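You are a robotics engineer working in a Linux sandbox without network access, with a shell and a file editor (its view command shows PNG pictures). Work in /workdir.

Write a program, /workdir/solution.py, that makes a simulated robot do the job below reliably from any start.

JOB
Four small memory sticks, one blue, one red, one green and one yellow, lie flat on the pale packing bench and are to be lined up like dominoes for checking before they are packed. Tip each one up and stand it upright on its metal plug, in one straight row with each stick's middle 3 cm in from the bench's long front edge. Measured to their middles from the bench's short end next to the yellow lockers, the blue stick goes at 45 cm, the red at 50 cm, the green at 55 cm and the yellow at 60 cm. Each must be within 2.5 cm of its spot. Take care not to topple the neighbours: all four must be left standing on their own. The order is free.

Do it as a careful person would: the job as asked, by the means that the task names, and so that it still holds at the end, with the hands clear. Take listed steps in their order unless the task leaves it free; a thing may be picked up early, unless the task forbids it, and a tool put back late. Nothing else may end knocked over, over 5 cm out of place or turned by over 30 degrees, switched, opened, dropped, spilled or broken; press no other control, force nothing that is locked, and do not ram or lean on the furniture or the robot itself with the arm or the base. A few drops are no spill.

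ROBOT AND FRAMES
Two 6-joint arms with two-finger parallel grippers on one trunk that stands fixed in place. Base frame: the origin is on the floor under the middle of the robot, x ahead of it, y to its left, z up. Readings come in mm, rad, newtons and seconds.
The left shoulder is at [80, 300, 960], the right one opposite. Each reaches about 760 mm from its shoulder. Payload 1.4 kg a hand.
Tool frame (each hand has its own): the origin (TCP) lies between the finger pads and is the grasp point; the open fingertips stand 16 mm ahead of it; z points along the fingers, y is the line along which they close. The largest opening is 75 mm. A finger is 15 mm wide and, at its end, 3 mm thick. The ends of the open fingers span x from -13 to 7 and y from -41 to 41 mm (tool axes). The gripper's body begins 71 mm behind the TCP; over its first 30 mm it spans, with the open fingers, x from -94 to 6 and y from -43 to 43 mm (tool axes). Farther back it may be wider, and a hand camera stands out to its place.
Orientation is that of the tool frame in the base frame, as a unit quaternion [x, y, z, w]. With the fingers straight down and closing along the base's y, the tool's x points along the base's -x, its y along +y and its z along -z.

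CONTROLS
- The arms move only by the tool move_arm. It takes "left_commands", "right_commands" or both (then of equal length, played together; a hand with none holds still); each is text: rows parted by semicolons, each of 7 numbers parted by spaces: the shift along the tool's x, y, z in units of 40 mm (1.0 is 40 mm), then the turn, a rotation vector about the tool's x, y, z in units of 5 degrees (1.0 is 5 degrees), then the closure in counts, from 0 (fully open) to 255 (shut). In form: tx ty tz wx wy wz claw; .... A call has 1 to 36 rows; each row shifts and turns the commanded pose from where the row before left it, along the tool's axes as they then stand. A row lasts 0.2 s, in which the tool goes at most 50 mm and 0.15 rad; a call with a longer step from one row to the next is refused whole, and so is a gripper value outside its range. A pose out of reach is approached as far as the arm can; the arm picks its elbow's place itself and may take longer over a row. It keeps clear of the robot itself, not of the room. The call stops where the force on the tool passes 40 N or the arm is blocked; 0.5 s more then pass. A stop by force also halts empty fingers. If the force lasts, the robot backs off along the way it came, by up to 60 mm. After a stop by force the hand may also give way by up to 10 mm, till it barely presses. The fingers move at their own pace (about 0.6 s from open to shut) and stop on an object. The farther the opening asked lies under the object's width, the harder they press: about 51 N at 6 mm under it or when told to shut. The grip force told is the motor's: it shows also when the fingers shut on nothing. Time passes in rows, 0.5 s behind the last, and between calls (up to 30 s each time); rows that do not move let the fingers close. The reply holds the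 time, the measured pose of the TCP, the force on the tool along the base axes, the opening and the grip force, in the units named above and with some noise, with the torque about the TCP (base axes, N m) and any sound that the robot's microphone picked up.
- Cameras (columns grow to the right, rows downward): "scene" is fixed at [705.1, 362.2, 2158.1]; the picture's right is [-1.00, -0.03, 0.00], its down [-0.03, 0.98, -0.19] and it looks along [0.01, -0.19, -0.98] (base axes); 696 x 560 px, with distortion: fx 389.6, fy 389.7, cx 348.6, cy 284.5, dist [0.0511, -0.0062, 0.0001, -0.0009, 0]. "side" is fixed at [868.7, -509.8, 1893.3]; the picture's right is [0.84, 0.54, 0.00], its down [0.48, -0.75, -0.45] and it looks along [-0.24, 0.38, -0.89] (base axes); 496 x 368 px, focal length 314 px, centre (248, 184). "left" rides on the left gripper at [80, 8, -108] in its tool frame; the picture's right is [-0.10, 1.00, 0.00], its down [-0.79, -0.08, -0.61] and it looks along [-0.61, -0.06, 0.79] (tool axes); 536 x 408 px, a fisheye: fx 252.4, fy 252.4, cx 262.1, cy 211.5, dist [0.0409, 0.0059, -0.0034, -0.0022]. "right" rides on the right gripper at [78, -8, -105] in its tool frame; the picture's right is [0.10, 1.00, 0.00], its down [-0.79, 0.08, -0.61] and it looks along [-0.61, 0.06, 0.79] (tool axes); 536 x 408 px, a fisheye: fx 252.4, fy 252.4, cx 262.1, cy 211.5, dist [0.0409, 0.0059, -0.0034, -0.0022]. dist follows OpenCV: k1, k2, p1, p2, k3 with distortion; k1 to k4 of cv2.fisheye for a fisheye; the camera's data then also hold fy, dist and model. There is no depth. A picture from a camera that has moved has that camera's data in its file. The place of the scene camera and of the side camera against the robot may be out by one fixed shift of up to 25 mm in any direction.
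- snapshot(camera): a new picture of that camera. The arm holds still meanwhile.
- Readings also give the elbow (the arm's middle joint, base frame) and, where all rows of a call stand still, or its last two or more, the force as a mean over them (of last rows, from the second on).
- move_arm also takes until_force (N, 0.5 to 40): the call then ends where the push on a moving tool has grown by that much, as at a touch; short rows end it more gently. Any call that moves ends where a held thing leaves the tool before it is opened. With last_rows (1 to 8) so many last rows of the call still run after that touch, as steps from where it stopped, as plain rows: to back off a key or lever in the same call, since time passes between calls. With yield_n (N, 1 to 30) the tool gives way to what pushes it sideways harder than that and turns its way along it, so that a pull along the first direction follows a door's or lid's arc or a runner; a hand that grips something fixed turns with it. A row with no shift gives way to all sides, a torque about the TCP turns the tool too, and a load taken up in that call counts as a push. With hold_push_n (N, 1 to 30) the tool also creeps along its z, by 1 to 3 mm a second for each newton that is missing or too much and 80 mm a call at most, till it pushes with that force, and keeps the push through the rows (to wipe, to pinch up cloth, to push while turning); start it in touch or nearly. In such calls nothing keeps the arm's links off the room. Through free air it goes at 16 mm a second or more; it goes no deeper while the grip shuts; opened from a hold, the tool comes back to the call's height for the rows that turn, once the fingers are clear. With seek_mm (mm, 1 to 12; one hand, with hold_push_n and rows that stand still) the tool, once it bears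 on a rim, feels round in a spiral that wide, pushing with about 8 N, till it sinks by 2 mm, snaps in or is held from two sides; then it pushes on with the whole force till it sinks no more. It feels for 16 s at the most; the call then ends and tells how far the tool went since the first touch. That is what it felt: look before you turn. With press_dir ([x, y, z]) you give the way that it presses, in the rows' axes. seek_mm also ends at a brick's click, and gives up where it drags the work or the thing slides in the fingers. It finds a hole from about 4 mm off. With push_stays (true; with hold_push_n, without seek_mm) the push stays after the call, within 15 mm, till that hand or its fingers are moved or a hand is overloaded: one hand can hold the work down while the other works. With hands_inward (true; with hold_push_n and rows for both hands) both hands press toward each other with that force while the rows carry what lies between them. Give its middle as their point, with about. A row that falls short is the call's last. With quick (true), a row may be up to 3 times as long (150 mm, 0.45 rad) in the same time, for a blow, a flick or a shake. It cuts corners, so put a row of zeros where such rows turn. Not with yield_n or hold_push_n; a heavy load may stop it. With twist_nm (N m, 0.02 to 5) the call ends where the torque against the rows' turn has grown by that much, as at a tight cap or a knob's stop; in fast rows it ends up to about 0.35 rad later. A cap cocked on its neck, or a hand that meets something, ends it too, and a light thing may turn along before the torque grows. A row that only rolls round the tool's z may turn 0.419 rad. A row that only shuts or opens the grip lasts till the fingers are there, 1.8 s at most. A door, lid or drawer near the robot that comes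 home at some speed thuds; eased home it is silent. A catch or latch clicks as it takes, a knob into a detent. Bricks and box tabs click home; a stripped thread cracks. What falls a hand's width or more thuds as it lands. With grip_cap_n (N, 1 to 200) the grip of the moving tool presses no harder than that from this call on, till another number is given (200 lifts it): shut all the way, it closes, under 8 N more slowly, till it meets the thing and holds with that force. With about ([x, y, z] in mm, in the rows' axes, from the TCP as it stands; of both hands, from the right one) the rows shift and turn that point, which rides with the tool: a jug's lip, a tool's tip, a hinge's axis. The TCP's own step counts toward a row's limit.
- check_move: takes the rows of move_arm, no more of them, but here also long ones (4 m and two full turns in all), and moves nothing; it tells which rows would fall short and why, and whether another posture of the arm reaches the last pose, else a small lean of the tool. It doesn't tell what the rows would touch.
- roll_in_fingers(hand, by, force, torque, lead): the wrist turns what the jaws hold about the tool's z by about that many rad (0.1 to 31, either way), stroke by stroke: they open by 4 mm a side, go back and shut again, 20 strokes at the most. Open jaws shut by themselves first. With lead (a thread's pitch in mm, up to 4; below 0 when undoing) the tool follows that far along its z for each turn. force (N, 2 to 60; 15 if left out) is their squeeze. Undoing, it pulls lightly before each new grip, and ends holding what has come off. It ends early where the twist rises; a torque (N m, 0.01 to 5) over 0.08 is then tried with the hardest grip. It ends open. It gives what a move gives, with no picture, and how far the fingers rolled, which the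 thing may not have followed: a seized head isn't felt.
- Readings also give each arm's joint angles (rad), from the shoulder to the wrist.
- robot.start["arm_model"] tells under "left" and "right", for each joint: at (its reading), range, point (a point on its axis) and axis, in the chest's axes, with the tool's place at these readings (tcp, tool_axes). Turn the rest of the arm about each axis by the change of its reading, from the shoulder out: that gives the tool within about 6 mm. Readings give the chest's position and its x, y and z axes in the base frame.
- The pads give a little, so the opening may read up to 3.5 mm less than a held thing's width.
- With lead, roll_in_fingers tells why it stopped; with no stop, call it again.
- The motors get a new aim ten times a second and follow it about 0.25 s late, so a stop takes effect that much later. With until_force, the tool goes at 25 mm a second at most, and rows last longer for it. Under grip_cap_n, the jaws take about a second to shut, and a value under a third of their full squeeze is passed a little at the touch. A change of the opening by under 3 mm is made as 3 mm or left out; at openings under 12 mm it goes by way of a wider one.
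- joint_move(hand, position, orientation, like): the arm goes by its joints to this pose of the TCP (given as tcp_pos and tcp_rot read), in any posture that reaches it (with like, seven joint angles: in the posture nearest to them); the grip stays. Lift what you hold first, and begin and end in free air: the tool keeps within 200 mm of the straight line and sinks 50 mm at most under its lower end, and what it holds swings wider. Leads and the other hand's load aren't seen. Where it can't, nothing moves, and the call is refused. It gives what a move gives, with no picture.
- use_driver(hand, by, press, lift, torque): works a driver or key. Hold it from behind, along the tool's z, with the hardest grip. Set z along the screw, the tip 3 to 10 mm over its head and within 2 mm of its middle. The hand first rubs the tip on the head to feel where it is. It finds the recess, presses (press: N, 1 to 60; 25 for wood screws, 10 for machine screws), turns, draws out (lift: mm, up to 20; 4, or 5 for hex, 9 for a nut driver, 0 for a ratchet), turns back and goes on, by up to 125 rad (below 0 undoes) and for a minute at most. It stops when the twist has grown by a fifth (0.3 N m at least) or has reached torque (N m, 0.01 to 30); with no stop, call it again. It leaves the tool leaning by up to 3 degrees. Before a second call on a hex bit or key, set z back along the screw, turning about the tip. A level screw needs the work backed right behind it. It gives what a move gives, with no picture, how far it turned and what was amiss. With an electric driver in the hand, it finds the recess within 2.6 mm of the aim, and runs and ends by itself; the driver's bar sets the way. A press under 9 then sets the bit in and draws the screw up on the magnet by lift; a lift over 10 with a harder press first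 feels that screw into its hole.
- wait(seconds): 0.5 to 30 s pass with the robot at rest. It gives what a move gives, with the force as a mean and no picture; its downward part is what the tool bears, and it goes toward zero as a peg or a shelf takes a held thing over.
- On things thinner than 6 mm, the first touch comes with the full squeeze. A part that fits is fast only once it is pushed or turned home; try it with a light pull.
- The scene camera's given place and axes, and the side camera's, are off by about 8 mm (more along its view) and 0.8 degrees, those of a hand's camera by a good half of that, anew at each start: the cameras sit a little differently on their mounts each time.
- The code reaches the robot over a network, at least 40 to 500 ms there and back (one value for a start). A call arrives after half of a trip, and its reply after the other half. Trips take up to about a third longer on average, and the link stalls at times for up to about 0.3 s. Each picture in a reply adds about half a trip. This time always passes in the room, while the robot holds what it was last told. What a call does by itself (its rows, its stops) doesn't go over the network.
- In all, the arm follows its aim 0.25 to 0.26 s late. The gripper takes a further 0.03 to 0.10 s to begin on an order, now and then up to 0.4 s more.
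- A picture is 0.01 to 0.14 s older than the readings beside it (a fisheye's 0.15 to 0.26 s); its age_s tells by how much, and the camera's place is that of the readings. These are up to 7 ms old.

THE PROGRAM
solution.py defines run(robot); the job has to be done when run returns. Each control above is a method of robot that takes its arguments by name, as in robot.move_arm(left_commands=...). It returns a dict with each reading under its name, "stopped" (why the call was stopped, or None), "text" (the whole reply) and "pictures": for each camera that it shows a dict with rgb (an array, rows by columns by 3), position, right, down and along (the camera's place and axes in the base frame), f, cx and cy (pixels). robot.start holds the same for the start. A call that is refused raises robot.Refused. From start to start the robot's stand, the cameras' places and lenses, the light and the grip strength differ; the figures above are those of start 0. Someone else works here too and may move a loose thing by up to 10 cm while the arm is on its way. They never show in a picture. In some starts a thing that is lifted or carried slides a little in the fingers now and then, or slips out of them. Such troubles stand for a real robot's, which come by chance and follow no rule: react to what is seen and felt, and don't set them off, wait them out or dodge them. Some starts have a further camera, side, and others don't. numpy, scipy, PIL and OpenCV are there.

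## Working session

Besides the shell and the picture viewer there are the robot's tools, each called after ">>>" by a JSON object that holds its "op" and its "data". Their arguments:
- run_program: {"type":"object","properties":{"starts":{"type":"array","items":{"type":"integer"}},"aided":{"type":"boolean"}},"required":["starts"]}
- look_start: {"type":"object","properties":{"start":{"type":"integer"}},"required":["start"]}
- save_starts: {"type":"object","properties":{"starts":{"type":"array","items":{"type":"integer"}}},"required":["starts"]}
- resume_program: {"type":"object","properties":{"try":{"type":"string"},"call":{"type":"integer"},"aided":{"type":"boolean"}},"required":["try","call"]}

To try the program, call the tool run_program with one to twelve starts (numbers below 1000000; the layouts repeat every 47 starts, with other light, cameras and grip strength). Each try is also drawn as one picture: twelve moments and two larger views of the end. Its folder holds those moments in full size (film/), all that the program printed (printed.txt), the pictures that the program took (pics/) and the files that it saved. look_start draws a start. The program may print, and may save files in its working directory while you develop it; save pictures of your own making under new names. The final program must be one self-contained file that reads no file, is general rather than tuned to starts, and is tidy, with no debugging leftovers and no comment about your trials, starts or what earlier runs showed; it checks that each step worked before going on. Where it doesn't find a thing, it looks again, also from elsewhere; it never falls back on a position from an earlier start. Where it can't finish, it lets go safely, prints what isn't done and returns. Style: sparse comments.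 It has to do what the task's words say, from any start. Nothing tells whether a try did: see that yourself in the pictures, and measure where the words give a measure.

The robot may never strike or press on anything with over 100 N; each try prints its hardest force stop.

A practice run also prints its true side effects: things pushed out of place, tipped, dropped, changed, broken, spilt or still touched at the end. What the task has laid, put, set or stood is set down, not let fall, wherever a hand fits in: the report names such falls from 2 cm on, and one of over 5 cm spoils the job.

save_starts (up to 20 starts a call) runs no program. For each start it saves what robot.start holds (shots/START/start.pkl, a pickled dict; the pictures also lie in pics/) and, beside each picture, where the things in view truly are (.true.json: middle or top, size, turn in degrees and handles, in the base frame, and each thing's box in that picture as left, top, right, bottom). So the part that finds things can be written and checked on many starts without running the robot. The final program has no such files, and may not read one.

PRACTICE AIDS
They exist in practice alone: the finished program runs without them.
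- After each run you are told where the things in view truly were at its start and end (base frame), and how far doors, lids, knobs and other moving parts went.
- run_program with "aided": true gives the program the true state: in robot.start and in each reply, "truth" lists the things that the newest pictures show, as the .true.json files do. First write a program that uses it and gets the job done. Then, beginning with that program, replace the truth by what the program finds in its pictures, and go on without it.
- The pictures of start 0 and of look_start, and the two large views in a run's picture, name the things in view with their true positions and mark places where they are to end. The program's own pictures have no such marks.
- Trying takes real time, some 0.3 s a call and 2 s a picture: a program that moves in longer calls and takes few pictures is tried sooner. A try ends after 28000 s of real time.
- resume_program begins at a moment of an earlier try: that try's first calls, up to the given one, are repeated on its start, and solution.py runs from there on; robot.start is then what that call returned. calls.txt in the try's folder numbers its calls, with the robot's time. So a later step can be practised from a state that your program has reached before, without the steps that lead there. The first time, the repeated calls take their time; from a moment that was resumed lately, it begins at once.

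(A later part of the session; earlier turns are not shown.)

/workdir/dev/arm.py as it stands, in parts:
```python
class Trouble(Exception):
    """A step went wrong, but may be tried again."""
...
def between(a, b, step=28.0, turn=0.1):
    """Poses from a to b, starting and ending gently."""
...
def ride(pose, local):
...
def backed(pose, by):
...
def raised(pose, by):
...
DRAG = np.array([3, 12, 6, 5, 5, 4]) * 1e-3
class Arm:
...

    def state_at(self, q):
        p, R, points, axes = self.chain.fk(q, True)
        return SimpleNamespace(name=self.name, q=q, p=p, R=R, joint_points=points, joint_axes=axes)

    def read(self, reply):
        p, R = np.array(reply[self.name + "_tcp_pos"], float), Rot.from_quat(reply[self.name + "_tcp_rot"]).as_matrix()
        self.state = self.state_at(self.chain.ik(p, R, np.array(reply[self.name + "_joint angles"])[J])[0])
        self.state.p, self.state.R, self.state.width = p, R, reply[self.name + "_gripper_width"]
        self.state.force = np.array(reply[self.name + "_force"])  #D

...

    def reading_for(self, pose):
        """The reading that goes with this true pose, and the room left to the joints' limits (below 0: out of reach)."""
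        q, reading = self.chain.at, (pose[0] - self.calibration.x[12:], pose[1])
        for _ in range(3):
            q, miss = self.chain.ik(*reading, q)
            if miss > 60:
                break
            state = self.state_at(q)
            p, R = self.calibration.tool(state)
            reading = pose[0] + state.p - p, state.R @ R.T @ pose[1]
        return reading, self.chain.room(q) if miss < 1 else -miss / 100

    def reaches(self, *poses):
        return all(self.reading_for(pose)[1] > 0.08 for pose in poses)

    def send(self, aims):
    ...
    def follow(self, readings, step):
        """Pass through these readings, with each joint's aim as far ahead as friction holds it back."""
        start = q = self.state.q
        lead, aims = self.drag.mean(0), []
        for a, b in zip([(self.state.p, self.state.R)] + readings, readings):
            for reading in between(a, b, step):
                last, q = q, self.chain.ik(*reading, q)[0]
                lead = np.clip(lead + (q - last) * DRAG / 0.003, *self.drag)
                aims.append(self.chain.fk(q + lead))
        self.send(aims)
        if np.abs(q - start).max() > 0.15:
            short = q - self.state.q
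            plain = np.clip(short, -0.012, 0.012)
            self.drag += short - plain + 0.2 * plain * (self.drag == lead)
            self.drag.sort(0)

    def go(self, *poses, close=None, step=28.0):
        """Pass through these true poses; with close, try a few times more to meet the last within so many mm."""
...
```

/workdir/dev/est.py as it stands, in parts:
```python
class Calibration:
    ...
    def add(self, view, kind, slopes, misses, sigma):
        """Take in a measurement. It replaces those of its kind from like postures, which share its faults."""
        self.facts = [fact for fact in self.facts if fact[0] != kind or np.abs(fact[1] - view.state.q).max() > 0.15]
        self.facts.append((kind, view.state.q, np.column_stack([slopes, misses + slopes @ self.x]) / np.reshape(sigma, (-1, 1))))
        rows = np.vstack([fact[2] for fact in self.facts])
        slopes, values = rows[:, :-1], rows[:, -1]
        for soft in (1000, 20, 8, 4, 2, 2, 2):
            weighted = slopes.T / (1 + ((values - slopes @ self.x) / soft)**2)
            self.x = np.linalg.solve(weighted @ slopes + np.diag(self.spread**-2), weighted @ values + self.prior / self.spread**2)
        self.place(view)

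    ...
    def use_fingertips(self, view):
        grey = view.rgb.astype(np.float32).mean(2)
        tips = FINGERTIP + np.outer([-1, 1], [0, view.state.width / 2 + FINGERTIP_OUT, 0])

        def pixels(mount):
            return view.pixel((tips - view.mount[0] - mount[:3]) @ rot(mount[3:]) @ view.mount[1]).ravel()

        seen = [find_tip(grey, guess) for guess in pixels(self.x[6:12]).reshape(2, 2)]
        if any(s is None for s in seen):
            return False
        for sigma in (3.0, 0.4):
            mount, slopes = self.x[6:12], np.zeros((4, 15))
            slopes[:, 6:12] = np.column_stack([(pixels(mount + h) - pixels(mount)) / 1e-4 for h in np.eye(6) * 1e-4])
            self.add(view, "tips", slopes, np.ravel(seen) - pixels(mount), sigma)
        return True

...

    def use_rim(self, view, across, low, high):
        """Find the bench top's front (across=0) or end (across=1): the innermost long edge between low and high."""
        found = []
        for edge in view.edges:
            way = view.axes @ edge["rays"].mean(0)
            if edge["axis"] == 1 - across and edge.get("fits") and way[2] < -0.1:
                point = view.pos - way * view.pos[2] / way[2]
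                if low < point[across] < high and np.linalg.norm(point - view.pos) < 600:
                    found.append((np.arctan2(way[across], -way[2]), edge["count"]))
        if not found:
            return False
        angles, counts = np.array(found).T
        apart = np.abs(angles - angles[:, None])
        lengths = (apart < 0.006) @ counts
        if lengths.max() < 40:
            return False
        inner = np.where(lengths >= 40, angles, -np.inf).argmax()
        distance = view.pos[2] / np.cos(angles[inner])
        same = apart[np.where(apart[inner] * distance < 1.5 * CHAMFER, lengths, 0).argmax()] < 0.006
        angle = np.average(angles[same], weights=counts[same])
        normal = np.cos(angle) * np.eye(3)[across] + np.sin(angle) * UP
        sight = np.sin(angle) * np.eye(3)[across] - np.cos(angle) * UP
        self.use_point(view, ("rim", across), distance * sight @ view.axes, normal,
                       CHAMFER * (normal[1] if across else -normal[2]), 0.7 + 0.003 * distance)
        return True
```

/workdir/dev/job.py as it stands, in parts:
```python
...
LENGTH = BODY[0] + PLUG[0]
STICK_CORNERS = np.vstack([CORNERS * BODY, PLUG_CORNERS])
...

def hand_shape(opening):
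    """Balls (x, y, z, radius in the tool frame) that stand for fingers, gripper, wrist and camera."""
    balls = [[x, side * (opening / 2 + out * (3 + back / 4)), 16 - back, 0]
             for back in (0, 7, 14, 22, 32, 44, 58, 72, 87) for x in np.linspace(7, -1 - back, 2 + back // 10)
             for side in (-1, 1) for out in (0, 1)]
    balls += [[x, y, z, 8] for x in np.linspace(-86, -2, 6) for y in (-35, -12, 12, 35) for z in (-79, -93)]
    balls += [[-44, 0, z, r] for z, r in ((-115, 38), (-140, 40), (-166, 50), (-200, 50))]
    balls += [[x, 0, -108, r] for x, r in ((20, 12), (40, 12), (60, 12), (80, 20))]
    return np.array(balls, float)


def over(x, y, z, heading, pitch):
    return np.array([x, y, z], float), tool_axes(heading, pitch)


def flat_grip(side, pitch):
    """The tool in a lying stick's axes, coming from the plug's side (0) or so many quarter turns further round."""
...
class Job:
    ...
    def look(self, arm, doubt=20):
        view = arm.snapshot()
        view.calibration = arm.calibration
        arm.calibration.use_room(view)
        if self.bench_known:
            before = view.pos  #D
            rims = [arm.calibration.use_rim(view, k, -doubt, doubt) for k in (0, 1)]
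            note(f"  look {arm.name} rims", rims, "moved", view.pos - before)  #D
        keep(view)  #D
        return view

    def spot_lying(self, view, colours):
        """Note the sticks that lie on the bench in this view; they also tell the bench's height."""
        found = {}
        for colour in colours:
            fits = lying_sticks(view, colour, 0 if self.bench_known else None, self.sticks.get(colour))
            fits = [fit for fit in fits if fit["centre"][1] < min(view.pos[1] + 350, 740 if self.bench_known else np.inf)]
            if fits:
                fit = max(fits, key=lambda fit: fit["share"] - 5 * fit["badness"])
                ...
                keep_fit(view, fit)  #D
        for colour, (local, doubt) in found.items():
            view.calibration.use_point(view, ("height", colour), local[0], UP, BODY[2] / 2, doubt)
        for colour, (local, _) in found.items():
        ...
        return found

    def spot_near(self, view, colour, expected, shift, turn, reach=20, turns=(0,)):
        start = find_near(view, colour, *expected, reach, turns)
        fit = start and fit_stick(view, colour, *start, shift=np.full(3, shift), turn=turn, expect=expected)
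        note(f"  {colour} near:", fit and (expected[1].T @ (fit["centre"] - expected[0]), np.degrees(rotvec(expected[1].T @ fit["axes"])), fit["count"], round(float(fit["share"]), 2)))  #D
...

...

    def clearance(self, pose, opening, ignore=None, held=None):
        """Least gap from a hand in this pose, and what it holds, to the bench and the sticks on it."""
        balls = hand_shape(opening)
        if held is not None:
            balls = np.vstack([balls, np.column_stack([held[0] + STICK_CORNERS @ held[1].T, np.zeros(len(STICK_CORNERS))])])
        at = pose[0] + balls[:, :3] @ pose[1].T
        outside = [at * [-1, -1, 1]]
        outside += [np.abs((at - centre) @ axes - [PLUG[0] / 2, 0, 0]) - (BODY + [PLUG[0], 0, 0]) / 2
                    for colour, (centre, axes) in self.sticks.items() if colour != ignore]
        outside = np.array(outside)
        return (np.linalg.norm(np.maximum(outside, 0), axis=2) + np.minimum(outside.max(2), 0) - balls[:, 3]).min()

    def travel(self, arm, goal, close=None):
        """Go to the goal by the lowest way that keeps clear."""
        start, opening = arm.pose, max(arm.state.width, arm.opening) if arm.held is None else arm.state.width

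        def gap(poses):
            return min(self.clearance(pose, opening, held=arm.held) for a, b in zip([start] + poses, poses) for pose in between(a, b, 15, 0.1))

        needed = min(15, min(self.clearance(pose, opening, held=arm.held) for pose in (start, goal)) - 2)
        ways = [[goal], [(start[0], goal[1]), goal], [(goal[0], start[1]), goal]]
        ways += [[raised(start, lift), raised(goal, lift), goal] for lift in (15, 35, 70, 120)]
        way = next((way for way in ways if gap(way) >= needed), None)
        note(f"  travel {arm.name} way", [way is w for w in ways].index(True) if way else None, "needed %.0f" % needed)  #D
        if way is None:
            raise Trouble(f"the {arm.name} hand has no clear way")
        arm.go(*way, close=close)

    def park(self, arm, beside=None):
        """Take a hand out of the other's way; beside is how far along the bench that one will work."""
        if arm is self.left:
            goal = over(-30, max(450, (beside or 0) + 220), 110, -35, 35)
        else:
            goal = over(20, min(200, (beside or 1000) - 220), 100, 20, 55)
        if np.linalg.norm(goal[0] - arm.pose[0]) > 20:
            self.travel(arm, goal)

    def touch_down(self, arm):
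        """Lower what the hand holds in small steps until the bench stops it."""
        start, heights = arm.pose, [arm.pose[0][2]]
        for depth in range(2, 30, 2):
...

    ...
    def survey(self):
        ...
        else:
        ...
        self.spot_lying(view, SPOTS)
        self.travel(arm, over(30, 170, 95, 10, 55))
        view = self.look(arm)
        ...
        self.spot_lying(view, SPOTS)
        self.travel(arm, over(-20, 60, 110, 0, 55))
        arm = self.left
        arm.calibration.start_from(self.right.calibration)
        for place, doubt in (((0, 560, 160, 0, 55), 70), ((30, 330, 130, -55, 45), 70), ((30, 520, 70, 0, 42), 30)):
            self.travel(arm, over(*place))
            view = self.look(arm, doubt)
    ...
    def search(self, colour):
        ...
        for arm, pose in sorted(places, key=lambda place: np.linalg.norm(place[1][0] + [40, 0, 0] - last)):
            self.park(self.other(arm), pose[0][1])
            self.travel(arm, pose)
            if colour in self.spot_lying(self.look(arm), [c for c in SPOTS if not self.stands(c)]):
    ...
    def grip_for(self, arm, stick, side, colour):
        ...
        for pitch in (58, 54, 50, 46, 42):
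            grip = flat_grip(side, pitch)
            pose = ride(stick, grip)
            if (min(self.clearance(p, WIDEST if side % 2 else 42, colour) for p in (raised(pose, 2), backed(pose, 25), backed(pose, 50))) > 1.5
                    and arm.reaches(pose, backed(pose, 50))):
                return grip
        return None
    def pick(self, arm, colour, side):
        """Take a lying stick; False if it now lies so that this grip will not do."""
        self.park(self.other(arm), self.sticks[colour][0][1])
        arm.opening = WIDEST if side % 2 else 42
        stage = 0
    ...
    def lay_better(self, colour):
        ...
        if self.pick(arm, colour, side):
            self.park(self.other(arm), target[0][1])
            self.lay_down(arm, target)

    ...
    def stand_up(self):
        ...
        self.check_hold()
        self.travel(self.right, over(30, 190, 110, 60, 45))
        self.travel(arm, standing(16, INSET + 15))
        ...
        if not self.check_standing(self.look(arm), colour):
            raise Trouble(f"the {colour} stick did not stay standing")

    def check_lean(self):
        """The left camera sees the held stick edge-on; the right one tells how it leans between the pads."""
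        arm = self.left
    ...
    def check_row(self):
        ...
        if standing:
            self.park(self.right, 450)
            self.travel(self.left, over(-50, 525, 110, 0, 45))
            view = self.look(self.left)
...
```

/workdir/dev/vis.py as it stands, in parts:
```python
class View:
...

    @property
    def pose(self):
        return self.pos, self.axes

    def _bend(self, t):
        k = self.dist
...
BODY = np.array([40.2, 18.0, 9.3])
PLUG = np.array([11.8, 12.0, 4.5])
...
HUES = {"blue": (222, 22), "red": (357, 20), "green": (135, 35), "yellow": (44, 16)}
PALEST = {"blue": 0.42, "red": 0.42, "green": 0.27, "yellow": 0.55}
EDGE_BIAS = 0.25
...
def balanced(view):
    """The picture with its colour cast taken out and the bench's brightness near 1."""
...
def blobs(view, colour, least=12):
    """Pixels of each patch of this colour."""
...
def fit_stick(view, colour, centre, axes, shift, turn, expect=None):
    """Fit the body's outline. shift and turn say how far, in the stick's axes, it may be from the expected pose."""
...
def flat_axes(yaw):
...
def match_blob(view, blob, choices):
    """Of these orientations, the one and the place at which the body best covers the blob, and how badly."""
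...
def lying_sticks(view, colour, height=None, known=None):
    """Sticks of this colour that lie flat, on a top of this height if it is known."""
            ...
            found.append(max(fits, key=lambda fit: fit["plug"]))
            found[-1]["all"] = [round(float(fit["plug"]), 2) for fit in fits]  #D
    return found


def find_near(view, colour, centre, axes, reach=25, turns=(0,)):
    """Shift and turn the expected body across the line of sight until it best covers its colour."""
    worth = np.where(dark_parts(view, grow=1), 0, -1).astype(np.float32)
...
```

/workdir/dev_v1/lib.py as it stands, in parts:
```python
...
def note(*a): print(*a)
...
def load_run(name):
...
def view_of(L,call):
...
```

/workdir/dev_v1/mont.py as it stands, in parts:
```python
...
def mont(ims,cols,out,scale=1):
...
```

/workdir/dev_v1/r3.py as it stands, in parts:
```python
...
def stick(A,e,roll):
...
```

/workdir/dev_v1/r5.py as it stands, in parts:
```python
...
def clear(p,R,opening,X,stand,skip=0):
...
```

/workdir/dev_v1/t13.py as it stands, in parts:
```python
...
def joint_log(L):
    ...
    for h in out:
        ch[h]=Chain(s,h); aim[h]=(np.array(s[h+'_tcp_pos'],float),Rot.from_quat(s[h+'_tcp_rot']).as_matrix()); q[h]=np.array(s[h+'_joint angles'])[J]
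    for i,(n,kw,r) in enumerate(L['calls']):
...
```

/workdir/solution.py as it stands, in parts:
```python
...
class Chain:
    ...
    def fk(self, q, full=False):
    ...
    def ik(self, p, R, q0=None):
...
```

```bash
cd /workdir/dev; python - <<'EOF'
from lib import *
L=load_run('010_start0'); ims=[]
for c in (202,213,276):
    v=view_of(L,c)
    for b in blobs(v,'blue',60):
        bad,ce,ax=match_blob(v,b,[flat_axes(a) for a in np.arange(18)*np.pi/18]); print(c,len(b),b.mean(0),bad,ce)
    hsv=cv2.cvtColor(balanced(v),cv2.COLOR_RGB2HSV); print([ (v.rgb[y,264],hsv[y,264]) for y in (185,195,205)])
    im=v.rgb.copy()
    for b in blobs(v,'blue',60): im[b[:,1].astype(int),b[:,0].astype(int)]=(255,0,255)
    ims+= [cv2.resize(x[140:240,215:315],None,fx=3,fy=3,interpolation=cv2.INTER_CUBIC) for x in (v.rgb,im)]
mont(ims,6,'../m1.png')
EOF
```

```text
[(array([113, 109, 109], dtype=uint8), array([227.63,   0.16,   0.5 ], dtype=float32)), (array([57, 60, 72], dtype=uint8), array([226.08,   0.35,   0.34], dtype=float32)), (array([62, 63, 75], dtype=uint8), array([228.14,   0.33,   0.35], dtype=float32))]
[(array([128, 122, 116], dtype=uint8), array([224.38,   0.11,   0.54], dtype=float32)), (array([58, 59, 72], dtype=uint8), array([227.96,   0.34,   0.33], dtype=float32)), (array([64, 65, 75], dtype=uint8), array([227.37,   0.3 ,   0.35], dtype=float32))]
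276 586 [262.72 197.1 ] 0.032888265430589245 [ 77.16 111.04  -4.83]
[(array([122, 117, 112], dtype=uint8), array([225.48,   0.12,   0.51], dtype=float32)), (array([54, 57, 69], dtype=uint8), array([226.76,   0.36,   0.33], dtype=float32)), (array([57, 59, 69], dtype=uint8), array([226.12,   0.32,   0.33], dtype=float32))]
```

View /workdir/m1.png

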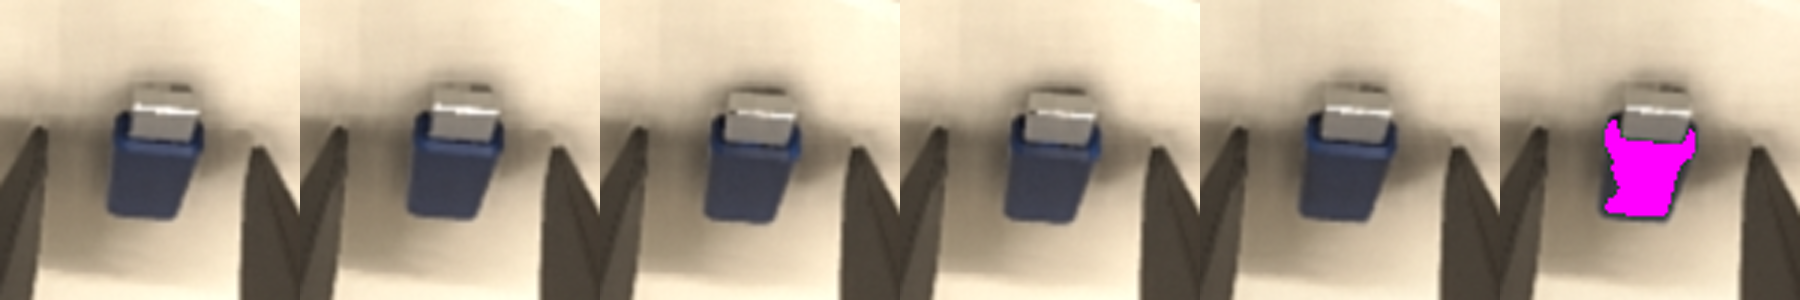

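```bash
cd /workdir/dev; cat > kin.py <<'EOF'
import itertools
from types import SimpleNamespace

import cv2
import numpy as np
from scipy import ndimage
from scipy.spatial.distance import cdist
from scipy.spatial.transform import Rotation as Rot

JOINTS = [0, 1, 3, 4, 5, 6]
WIDEST = 75.0


def unit(v):
    return v / np.linalg.norm(v)


def rot(v):
    return cv2.Rodrigues(np.asarray(v, float))[0]


def rotvec(R):
    return Rot.from_matrix(R).as_rotvec()


def tool_axes(heading, pitch):
    """The tool pointing this way, so many degrees below level, with its camera underneath."""
    a, p = np.radians([heading, pitch])
    z = np.array([np.cos(p) * np.cos(a), np.cos(p) * np.sin(a), -np.sin(p)])
    y = np.array([-np.sin(a), np.cos(a), 0.0])
    return np.column_stack([np.cross(y, z), y, z])


class Chain:
    """An arm's kinematics, as its readings tell them."""

    def __init__(self, start, hand):
        model, chest = start["arm_model"][hand], np.array(start["chest position"])
        self.at = np.array(model["at"])[JOINTS]
        self.low, self.high = (np.array(model["range"])[JOINTS] + [0.02, -0.02]).T
        self.low[2] = 0.25  # the elbow stays bent
        self.points = np.array(model["point"])[JOINTS] + chest
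        self.axes = [unit(axis) for axis in np.array(model["axis"], float)[JOINTS]]
        self.tcp = np.array(model["tcp"]) + chest
        self.R = Rot.from_matrix(np.array(model["tool_axes"]).T).as_matrix()

    def state(self, q):
        R, t, points, axes = np.eye(3), np.zeros(3), [], []
        for axis, point, angle in zip(self.axes, self.points, q - self.at):
            points.append(R @ point + t)
            axes.append(R @ axis)
            R = R @ rot(axis * angle)
            t = points[-1] - R @ point
        return SimpleNamespace(q=q, p=R @ self.tcp + t, R=R @ self.R, joint_points=np.array(points), joint_axes=np.array(axes))

    def solve(self, p, R, q):
        """The joints nearest to this pose, starting from q, and how far they miss it."""
        best = q, np.inf
        for _ in range(40):
            state = self.state(q)
            error = np.r_[p - state.p, 200 * rotvec(R @ state.R.T)]
            best = min(best, (q, np.linalg.norm(error)), key=lambda result: result[1])
            if best[1] < 0.05:
                break
            slopes = np.vstack([np.cross(state.joint_axes, state.p - state.joint_points).T, 200 * state.joint_axes.T])
            for _ in range(2):
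                step = np.linalg.solve(slopes.T @ slopes + 30 * np.eye(6), slopes.T @ error)
                slopes[:, (q <= self.low) & (step < 0) | (q >= self.high) & (step > 0)] = 0
            if np.abs(step).max() < 1e-5:
                break
            q = np.clip(q + step * min(1, 0.4 / np.abs(step).max()), self.low, self.high)
        return best

    def room(self, q):
        return np.minimum(q - self.low, self.high - q).min()
EOF
python - <<'EOF'
def sub(f,*pairs):
    s=open(f).read()
    for a,b in pairs:
        assert a in s,(f,a); s=s.replace(a,b)
    open(f,'w').write(s)
sub('arm.py',
('''    def state_at(self, q):
        p, R, points, axes = self.chain.fk(q, True)
        return SimpleNamespace(name=self.name, q=q, p=p, R=R, joint_points=points, joint_axes=axes)

''',''),
('self.state_at(self.chain.ik(p, R, np.array(reply[self.name + "_joint angles"])[J])[0])','self.chain.state(self.chain.solve(p, R, np.array(reply[self.name + "_joint angles"])[JOINTS])[0])'),
('        self.state.force = ','        self.state.name = self.name  #D\n        self.state.force = '),
('''self.chain.ik(*reading, q)
            if miss > 60:
                break
            state = self.state_at(q)''','''self.chain.solve(*reading, q)
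            if miss > 60:
                break
            state = self.chain.state(q)'''),
('''                last, q = q, self.chain.ik(*reading, q)[0]
''','''                last, (q, miss) = q, self.chain.solve(*reading, q)
                if miss > 10:
                    raise Trouble(f"the {self.name} arm cannot reach there")
'''),
('''                aims.append(self.chain.fk(q + lead))
        self.send(aims)
''','''                aims.append(self.chain.state(q + lead))
        self.send([(aim.p, aim.R) for aim in aims])
'''),
('''            short = q - self.state.q
            plain = np.clip(short, -0.012, 0.012)
            self.drag += short - plain + 0.2 * plain * (self.drag == lead)
            self.drag.sort(0)
''','''            self.drag += 0.15 * np.clip(q - self.state.q, -0.008, 0.008) * (self.drag == lead)
            self.drag = np.clip(self.drag, [-2 * DRAG, 0.2 * DRAG], [-0.2 * DRAG, 2 * DRAG])
'''))
sub('est.py',
('''        """Take in a measurement. It replaces those of its kind from like postures, which share its faults."""
        self.facts = [fact for fact in self.facts if fact[0] != kind or np.abs(fact[1] - view.state.q).max() > 0.15]
        self.facts.append((kind, view.state.q, np.column_stack([slopes, misses + slopes @ self.x]) / np.reshape(sigma, (-1, 1))))
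        rows = np.vstack([fact[2] for fact in self.facts])
        slopes, values = rows[:, :-1], rows[:, -1]
        for soft in (1000, 20, 8, 4, 2, 2, 2):
            weighted = slopes.T / (1 + ((values - slopes @ self.x) / soft)**2)
''','''        """Take in a measurement. Those of one kind from like postures share their faults, and count as one."""
        self.facts.append((kind, view.state.q, np.column_stack([slopes, misses + slopes @ self.x]) / np.reshape(sigma, (-1, 1))))
        kinds, postures, blocks = zip(*self.facts)
        alike = (np.array(kinds) == np.array(kinds)[:, None]) * np.exp(-cdist(postures, postures, "sqeuclidean") / 0.08)
        share = np.repeat(1 / alike.sum(1), [len(block) for block in blocks])
        slopes, values = np.vstack(blocks)[:, :-1], np.vstack(blocks)[:, -1]
        for soft in (1000, 20, 8, 4, 2, 2, 2):
            weighted = slopes.T * share / (1 + ((values - slopes @ self.x) / soft)**2)
'''),
('self.add(view, "tips", slopes','self.add(view, f"tips {sigma}", slopes'),
('("rim", across)','f"rim {across}"'),
('def use_rim(self, view, across, low, high):','def use_rim(self, view, across, low, high, least=40):'),
('lengths.max() < 40','lengths.max() < least'),('lengths >= 40','lengths >= least'))
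sub('vis.py',
('"blue": 0.42, "red": 0.42','"blue": 0.3, "red": 0.36'),
('''            found[-1]["all"] = [round(float(fit["plug"]), 2) for fit in fits]  #D
''','''            found[-1]["all"] = [round(float(fit["plug"]), 2) for fit in fits]  #D
    if known and not found and abs(known[1][2, 0]) < 0.5 and np.linalg.norm(known[0] - view.pos) < 200:
        fit = fit_stick(view, colour, *known, shift=(4, 4, 2), turn=(0.003, 0.003, 0.05))
        if fit and fit["share"] > 0.7 and fit["count"] > 30:
            found.append(dict(fit, badness=0))
'''))
sub('job.py',
('("height", colour)','colour'),
('arm.calibration.use_rim(view, k, -doubt, doubt) for','arm.calibration.use_rim(view, k, -doubt, doubt, least=40 if doubt <= 20 else 110) for'),
('''        start = find_near(view, colour, *expected, reach, turns)
        fit = start and fit_stick(''','''        start = find_near(view, colour, *expected, reach, turns) or expected
        fit = fit_stick('''),
('''            grip = flat_grip(side, pitch)
            pose = ride(stick, grip)
            if (min(self.clearance(p, WIDEST if side % 2 else 42, colour) for p in (raised(pose, 2), backed(pose, 25), backed(pose, 50))) > 1.5
                    and arm.reaches(pose, backed(pose, 50))):
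''','''            grip = flat_grip(side, pitch)
            pose = raised(ride(stick, grip), BODY[2] / 2 - stick[0][2])
            if (min(self.clearance(p, WIDEST if side % 2 else 42, colour) for p in (raised(pose, 2), backed(pose, 25), backed(pose, 50))) > 2
                    and arm.reaches(pose, backed(pose, 50))):
'''))
s=open('job.py').read()
old=s[s.index("    def clearance("):s.index("    def touch_down")]
new='''    def clearance(self, pose, opening, ignore=None, held=None):
        """Least gap from a hand in this pose, and what it holds, to the bench and the sticks on it."""
        at, radius = hand_balls(pose, opening, held)
        outside = [at * [-1, -1, 1]]
        outside += [np.abs((at - centre) @ axes - [PLUG[0] / 2, 0, 0]) - [LENGTH / 2, *BODY[1:] / 2]
                    for colour, (centre, axes) in self.sticks.items() if colour != ignore]
        outside = np.array(outside)
        return (np.linalg.norm(np.maximum(outside, 0), axis=2) + np.minimum(outside.max(2), 0) - radius).min()

    def hands_apart(self, arm, pose):
        other = self.other(arm)
        (a, ra), (b, rb) = hand_balls(pose, arm.span, arm.held), hand_balls(other.pose, other.span, other.held)
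        return (cdist(a, b) - ra[:, None] - rb).min()

    def route(self, arm, goal, close=None):
        """Go to the goal by the lowest way that keeps clear."""
        def gap(pose):
            return min(self.clearance(pose, arm.span, held=arm.held), self.hands_apart(arm, pose) - 5)

        start = arm.pose
        needed = min(15, gap(start) - 2, max(gap(goal) - 2, 1))
        ways = [[goal], [(start[0], goal[1]), goal], [(goal[0], start[1]), goal]]
        ways += [[raised(start, lift), raised(goal, lift), goal] for lift in (15, 35, 70, 120)]
        for way in ways:
            if all(gap(pose) >= needed for a, b in zip([start] + way, way) for pose in between(a, b, 15)) and arm.reaches(*way, room=0):
                note(f"  travel {arm.name} way", [way is w for w in ways].index(True), "needed %.0f" % needed)  #D
                return arm.go(*way, close=close)
        raise Trouble(f"the {arm.name} hand has no clear way")

    def travel(self, arm, goal, close=None):
        """The same, after an idle hand has made room."""
        other = self.other(arm)
        needed = min(35, self.hands_apart(arm, arm.pose) - 2)
        if not other.colour and any(self.hands_apart(arm, pose) < needed for pose in between(arm.pose, goal, 15)):
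            if other is self.left:
                self.route(other, other.nearest(over(-30, max(arm.pose[0][1], goal[0][1]) + 190, 120, -20, 40)))
            else:
                self.route(other, other.nearest(over(10, min(arm.pose[0][1], goal[0][1]) - 190, 120, 20, 50)))
        self.route(arm, goal, close)

    def hover(self, arm, *place):
        self.travel(arm, arm.nearest(over(*place)))

'''
s=s.replace(old,new)
old=s[s.index("def hand_shape"):s.index("def over(")]
new='''def hand_balls(pose, opening, held=None):
    """Middles and radii of balls that stand for fingers, gripper, wrist, camera and a held stick."""
    balls = [[x, side * (opening / 2 + out * (3 + back / 4)), 16 - back, 0]
             for back in (0, 7, 14, 22, 32, 44, 58, 72, 87) for x in np.linspace(7, -1 - back, 2 + back // 10)
             for side in (-1, 1) for out in (0, 1)]
    balls += [[x, y, z, 8] for x in np.linspace(-86, -2, 6) for y in (-35, -12, 12, 35) for z in (-79, -93)]
    balls += [[-44, 0, z, r] for z, r in ((-115, 38), (-140, 40), (-166, 50), (-200, 50))]
    balls += [[x, 0, -108, r] for x, r in ((20, 12), (40, 12), (60, 12), (80, 20))]
    if held is not None:
        balls += [[*corner, 0] for corner in held[0] + STICK_CORNERS @ held[1].T]
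    balls = np.array(balls, float)
    return pose[0] + balls[:, :3] @ pose[1].T, balls[:, 3]


'''
s=s.replace(old,new)
open('job.py','w').write(s)
sub('job.py',
('self.travel(arm, over(30, 170, 95, 10, 55))','self.hover(arm, 30, 170, 95, 10, 55)'),
('self.travel(arm, over(-20, 60, 110, 0, 55))','self.hover(arm, -20, 80, 110, 0, 55)'),
('''((0, 560, 160, 0, 55), 70), ((30, 330, 130, -55, 45), 70), ((30, 520, 70, 0, 42), 30)):
            self.travel(arm, over(*place))''','''((0, 560, 160, 0, 55), 80), ((10, 350, 130, -55, 45), 70), ((30, 520, 70, 0, 42), 20)):
            self.hover(arm, *place)'''),
('''            self.park(self.other(arm), pose[0][1])
            self.travel(arm, pose)''','''            self.travel(arm, arm.nearest(pose))'''),
('''        self.park(self.other(arm), self.sticks[colour][0][1])
''',''),
('''            self.park(self.other(arm), target[0][1])
''',''),
('self.travel(self.right, over(30, 190, 110, 60, 45))','self.hover(self.right, 30, 190, 110, 60, 45)'),
('''            self.park(self.right, 450)
            self.travel(self.left, over(-50, 525, 110, 0, 45))''','''            self.hover(self.right, 0, 200, 120, 20, 55)
            self.hover(self.left, -50, 525, 110, 0, 45)'''),
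('''            raise Trouble(f"the {colour} stick did not stay standing")
''','''            raise Trouble(f"the {colour} stick did not stay standing")
        self.hover(self.right, 20, 200, 100, 20, 55)
        self.hover(arm, -30, 450, 120, -35, 35)
'''))
sub('arm.py',
('''    def reaches(self, *poses):
        return all(self.reading_for(pose)[1] > 0.08 for pose in poses)
''','''    def reaches(self, *poses, room=0.08):
        return all(self.reading_for(pose)[1] >= room for pose in poses)

    def nearest(self, pose):
        """This pose, drawn in towards the shoulder as far as its reach asks."""
        inward = unit((self.chain.points[0] + self.calibration.x[12:] - pose[0]) * [1, 1, 0])
        return next(filter(self.reaches, ((pose[0] + by * inward, pose[1]) for by in range(0, 200, 15))), pose)
'''),
('''    def reading_for(self, pose):''','''    @property
    def span(self):
        return max(self.state.width, self.opening)

    def reading_for(self, pose):'''))
EOF
sed -i 's/Chain(s,h)/Chain(s,h)/' t13.py; sh build.sh; python - <<'EOF'
from lib import *
import time
L=load_run('010_start0'); c=Chain(L['start'],'left')
t=time.time()
for x in (500,560,600,640,700): 
    q,m=c.solve(np.array([x,-20,1080.]),tool_axes(-55,45),c.at); print(x,q,m,c.state(q).p)
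print(time.time()-t)
for call in (202,213):
    v=view_of(L,call); print([(f['centre'],f['share'],f['count'],f['badness']) for f in lying_sticks(v,'blue',0,(np.array([60,103,4.]),flat_axes(np.radians(200))))])
    f=fit_stick(v,'blue',np.array([60,103,4.]),flat_axes(np.radians(200)),shift=(4,4,2),turn=(.003,.003,.05)); print(f['centre'],f['share'],f['count'])
EOF
```

```text
500 [ 0.57  0.71  0.59  1.1   1.3  -0.28] 0.004875791189790229 [ 500.  -20. 1080.]
560 [ 0.51  0.94  0.25  1.14  1.26 -0.31] 21.49976845840274 [ 550.24  -15.1  1072.05]
600 [ 0.47  0.98  0.25  1.03  1.24 -0.32] 40.08364092501797 [ 580.94  -11.16 1065.94]
640 [ 0.44  1.02  0.25  0.92  1.23 -0.32] 59.56412293824868 [ 610.28   -7.13 1060.18]
700 [ 0.32  0.91  0.25  1.52  1.04 -0.72] 216.453439337461 [ 519.83   84.5  1050.42]
0.014721155166625977
[(array([ 59.99, 102.98,   3.5 ]), 1.0, 74, np.float64(0.02705862999847296))]
[ 60.   102.98   3.5 ] 1.0 74
[(array([ 60.43, 104.05,   3.94]), 0.9864864864864865, 73, np.float64(0.02392366301899037))]
[ 60.35 104.02   3.98] 0.9864864864864865 73
```

>>> {"op": "run_program", "data": {"starts": [1,2,3,4,5,6], "aided": true}}

```text
start 1: the program ran to its end; ended at 103 s after 71 calls; force stops 0; side effects: printer3 stick is still touched; picture: runs/011_start1/film.png
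truly, at the start (base frame, mm): yellow memory stick middle [584.0, -101.0, 914.0], turned 110.0 degrees; packing bench top top [830.0, 250.0, 910.0], turned 90.0 degrees; green memory stick middle [584.0, -151.0, 914.0], turned 110.0 degrees; red memory stick middle [584.0, -201.0, 914.0], turned 110.0 degrees; blue memory stick middle [584.0, -251.0, 914.0], turned 110.0 degrees; marker pen middle [650.0, 500.0, 919.0], turned 90.0 degrees
truly, at the end (base frame, mm): yellow memory stick middle [587.0, -28.0, 945.0], turned 139.0 degrees; packing bench top top [830.0, 250.0, 910.0], turned 90.0 degrees; green memory stick middle [657.0, -117.0, 914.0], turned 107.0 degrees; red memory stick middle [584.0, -201.0, 914.0], turned 110.0 degrees; blue memory stick middle [584.0, -251.0, 914.0], turned 110.0 degrees; tape dispenser middle [950.0, 180.0, 946.0], turned -110.0 degrees
the left hand does not see the yellow stick
the left hand does not see the yellow stick
the left hand does not see the yellow stick
the left hand does not see the yellow stick
 1193, in run
    Job(robot).run()
    ~~~~~~~~~~~~~~^^
  File "solution.py", line 1178, in run
    self.bring(todo[0])
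    ~~~~~~~~~~^^^^^^^^^
  File "solution.py", line 1144, in bring
    return self.hand_over()
           ~~~~~~~~~~~~~~^^
  File "solution.py", line 1058, in hand_over
    raise Trouble(f"the left hand does not see the {colour} stick")
<run_path>.Trouble: the left hand does not see the yellow stick

start 2: the program ran to its end; ended at 285 s after 206 calls; force stops 0; side effects: printer2 stick on the floor; picture: runs/011_start2/film.png
truly, at the start (base frame, mm): yellow memory stick middle [534.0, -101.0, 914.0], turned 110.0 degrees; packing bench top top [780.0, 250.0, 910.0], turned 90.0 degrees; green memory stick middle [534.0, -151.0, 914.0], turned 110.0 degrees; red memory stick middle [534.0, -201.0, 914.0], turned 110.0 degrees; blue memory stick middle [534.0, -251.0, 914.0], turned 110.0 degrees; marker pen middle [600.0, 500.0, 919.0], turned 90.0 degrees
truly, at the end (base frame, mm): yellow memory stick middle [513.0, 242.0, 936.0], turned 180.0 degrees; packing bench top top [780.0, 250.0, 910.0], turned 90.0 degrees; green memory stick middle [510.0, 189.0, 936.0], turned -180.0 degrees; red memory stick middle [499.0, 273.0, 4.0], turned -49.0 degrees; blue memory stick middle [534.0, -251.0, 914.0], turned 110.0 degrees; marker pen middle [600.0, 500.0, 919.0], turned 90.0 degrees; tape dispenser middle [900.0, 180.0, 946.0], turned -110.0 degrees
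truly, parts that move: kit cabinet axle bearing drawer slides from 0 (shut) to 156 (open) mm: 0 at the start, 0 to 0 on the way, 0 at the end; kit cabinet reducer drawer slides from 0 (shut) to 156 (open) mm: 0 at the start, 0 to 0 on the way, 0 at the end; kit cabinet cap drawer slides from 0 (shut) to 156 (open) mm: 0 at the start, 0 to 0 on the way, 0 at the end; kit cabinet rook drawer slides from 0 (shut) to 156 (open) mm: 0 at the start, 0 to 0 on the way, 0 at the end
178 TEXT heard: thud
179 TEXT heard: thud
the red stick did not stay standing
^^^^
  File "solution.py", line 1193, in run
    Job(robot).run()
    ~~~~~~~~~~~~~~^^
  File "solution.py", line 1178, in run
    self.bring(todo[0])
    ~~~~~~~~~~^^^^^^^^^
  File "solution.py", line 1146, in bring
    self.search(colour)
    ~~~~~~~~~~~^^^^^^^^
  File "solution.py", line 942, in search
    raise Lost(f"the {colour} stick is nowhere to be seen")
<run_path>.Lost: the red stick is nowhere to be seen

start 3: the program ran to its end; ended at 340 s after 233 calls; force stops 0; side effects: none; picture: runs/011_start3/film.png
truly, at the start (base frame, mm): yellow memory stick middle [534.0, -151.0, 914.0], turned 110.0 degrees; packing bench top top [780.0, 200.0, 910.0], turned 90.0 degrees; green memory stick middle [534.0, -201.0, 914.0], turned 110.0 degrees; red memory stick middle [534.0, -251.0, 914.0], turned 110.0 degrees; blue memory stick middle [534.0, -301.0, 914.0], turned 110.0 degrees; marker pen middle [600.0, 450.0, 919.0], turned 90.0 degrees; packing list middle [650.0, 650.0, 910.0], its own corners [[761.0, 585.0, 910.0], [748.0, 733.0, 910.0], [539.0, 715.0, 911.0], [552.0, 567.0, 911.0]], 100% lying open
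truly, at the end (base frame, mm): yellow memory stick middle [509.0, 189.0, 936.0], turned -179.0 degrees; packing bench top top [780.0, 200.0, 910.0], turned 90.0 degrees; green memory stick middle [509.0, 140.0, 936.0], turned -180.0 degrees; red memory stick middle [512.0, 87.0, 936.0], turned -180.0 degrees; blue memory stick middle [511.0, 38.0, 936.0], turned -180.0 degrees; marker pen middle [600.0, 450.0, 919.0], turned 90.0 degrees

start 4: the program ran to its end; ended at 296 s after 208 calls; force stops 0; side effects: none; picture: runs/011_start4/film.png
truly, at the start (base frame, mm): yellow memory stick middle [584.0, -101.0, 914.0], turned 110.0 degrees; packing bench top top [830.0, 250.0, 910.0], turned 90.0 degrees; green memory stick middle [584.0, -151.0, 914.0], turned 110.0 degrees; red memory stick middle [584.0, -201.0, 914.0], turned 110.0 degrees; blue memory stick middle [584.0, -251.0, 914.0], turned 110.0 degrees; marker pen middle [650.0, 500.0, 919.0], turned 90.0 degrees
truly, at the end (base frame, mm): yellow memory stick middle [564.0, 322.0, 936.0], turned -179.0 degrees; packing bench top top [830.0, 250.0, 910.0], turned 90.0 degrees; green memory stick middle [563.0, 273.0, 936.0], turned -179.0 degrees; red memory stick middle [566.0, 221.0, 936.0], turned -179.0 degrees; blue memory stick middle [563.0, 172.0, 936.0], turned -179.0 degrees; marker pen middle [650.0, 500.0, 919.0], turned 90.0 degrees
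truly, parts that move: kit cabinet axle bearing drawer slides from 0 (shut) to 156 (open) mm: 0 at the start, 0 to 0 on the way, 0 at the end; kit cabinet cap drawer slides from 0 (shut) to 156 (open) mm: 0 at the start, 0 to 0 on the way, 0 at the end; kit cabinet reducer drawer slides from 0 (shut) to 156 (open) mm: 0 at the start, 0 to 0 on the way, 0 at the end

start 5: the program ran to its end; ended at 341 s after 228 calls; force stops 0; side effects: none; picture: runs/011_start5/film.png
truly, at the start (base frame, mm): yellow memory stick middle [534.0, -101.0, 914.0], turned 110.0 degrees; packing bench top top [780.0, 250.0, 910.0], turned 90.0 degrees; green memory stick middle [534.0, -151.0, 914.0], turned 110.0 degrees; red memory stick middle [534.0, -201.0, 914.0], turned 110.0 degrees; blue memory stick middle [534.0, -251.0, 914.0], turned 110.0 degrees; marker pen middle [600.0, 500.0, 919.0], turned 90.0 degrees
truly, at the end (base frame, mm): yellow memory stick middle [512.0, 244.0, 936.0], turned -179.0 degrees; packing bench top top [780.0, 250.0, 910.0], turned 90.0 degrees; green memory stick middle [509.0, 194.0, 936.0], turned -179.0 degrees; red memory stick middle [510.0, 143.0, 936.0], turned -179.0 degrees; blue memory stick middle [512.0, 93.0, 936.0], turned -179.0 degrees; marker pen middle [600.0, 500.0, 919.0], turned 90.0 degrees
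truly, parts that move: kit cabinet cap drawer slides from 0 (shut) to 156 (open) mm: 0 at the start, 0 to 0 on the way, 0 at the end; kit cabinet axle bearing drawer slides from 0 (shut) to 156 (open) mm: 0 at the start, 0 to 0 on the way, 0 at the end

start 6: the program ran to its end; ended at 347 s after 226 calls; force stops 0; side effects: none; picture: runs/011_start6/film.png
truly, at the start (base frame, mm): yellow memory stick middle [534.0, -151.0, 914.0], turned 110.0 degrees; packing bench top top [780.0, 200.0, 910.0], turned 90.0 degrees; green memory stick middle [534.0, -201.0, 914.0], turned 110.0 degrees; red memory stick middle [534.0, -251.0, 914.0], turned 110.0 degrees; blue memory stick middle [534.0, -301.0, 914.0], turned 110.0 degrees; marker pen middle [600.0, 450.0, 919.0], turned 90.0 degrees; packing list middle [650.0, 650.0, 910.0], its own corners [[761.0, 585.0, 910.0], [748.0, 733.0, 910.0], [539.0, 715.0, 911.0], [552.0, 567.0, 911.0]], 100% lying open
truly, at the end (base frame, mm): yellow memory stick middle [509.0, 192.0, 936.0], turned 179.0 degrees; packing bench top top [780.0, 200.0, 910.0], turned 90.0 degrees; green memory stick middle [511.0, 141.0, 936.0], turned -179.0 degrees; red memory stick middle [512.0, 91.0, 936.0], turned -180.0 degrees; blue memory stick middle [511.0, 42.0, 936.0], turned -180.0 degrees; marker pen middle [600.0, 450.0, 919.0], turned 90.0 degrees
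```

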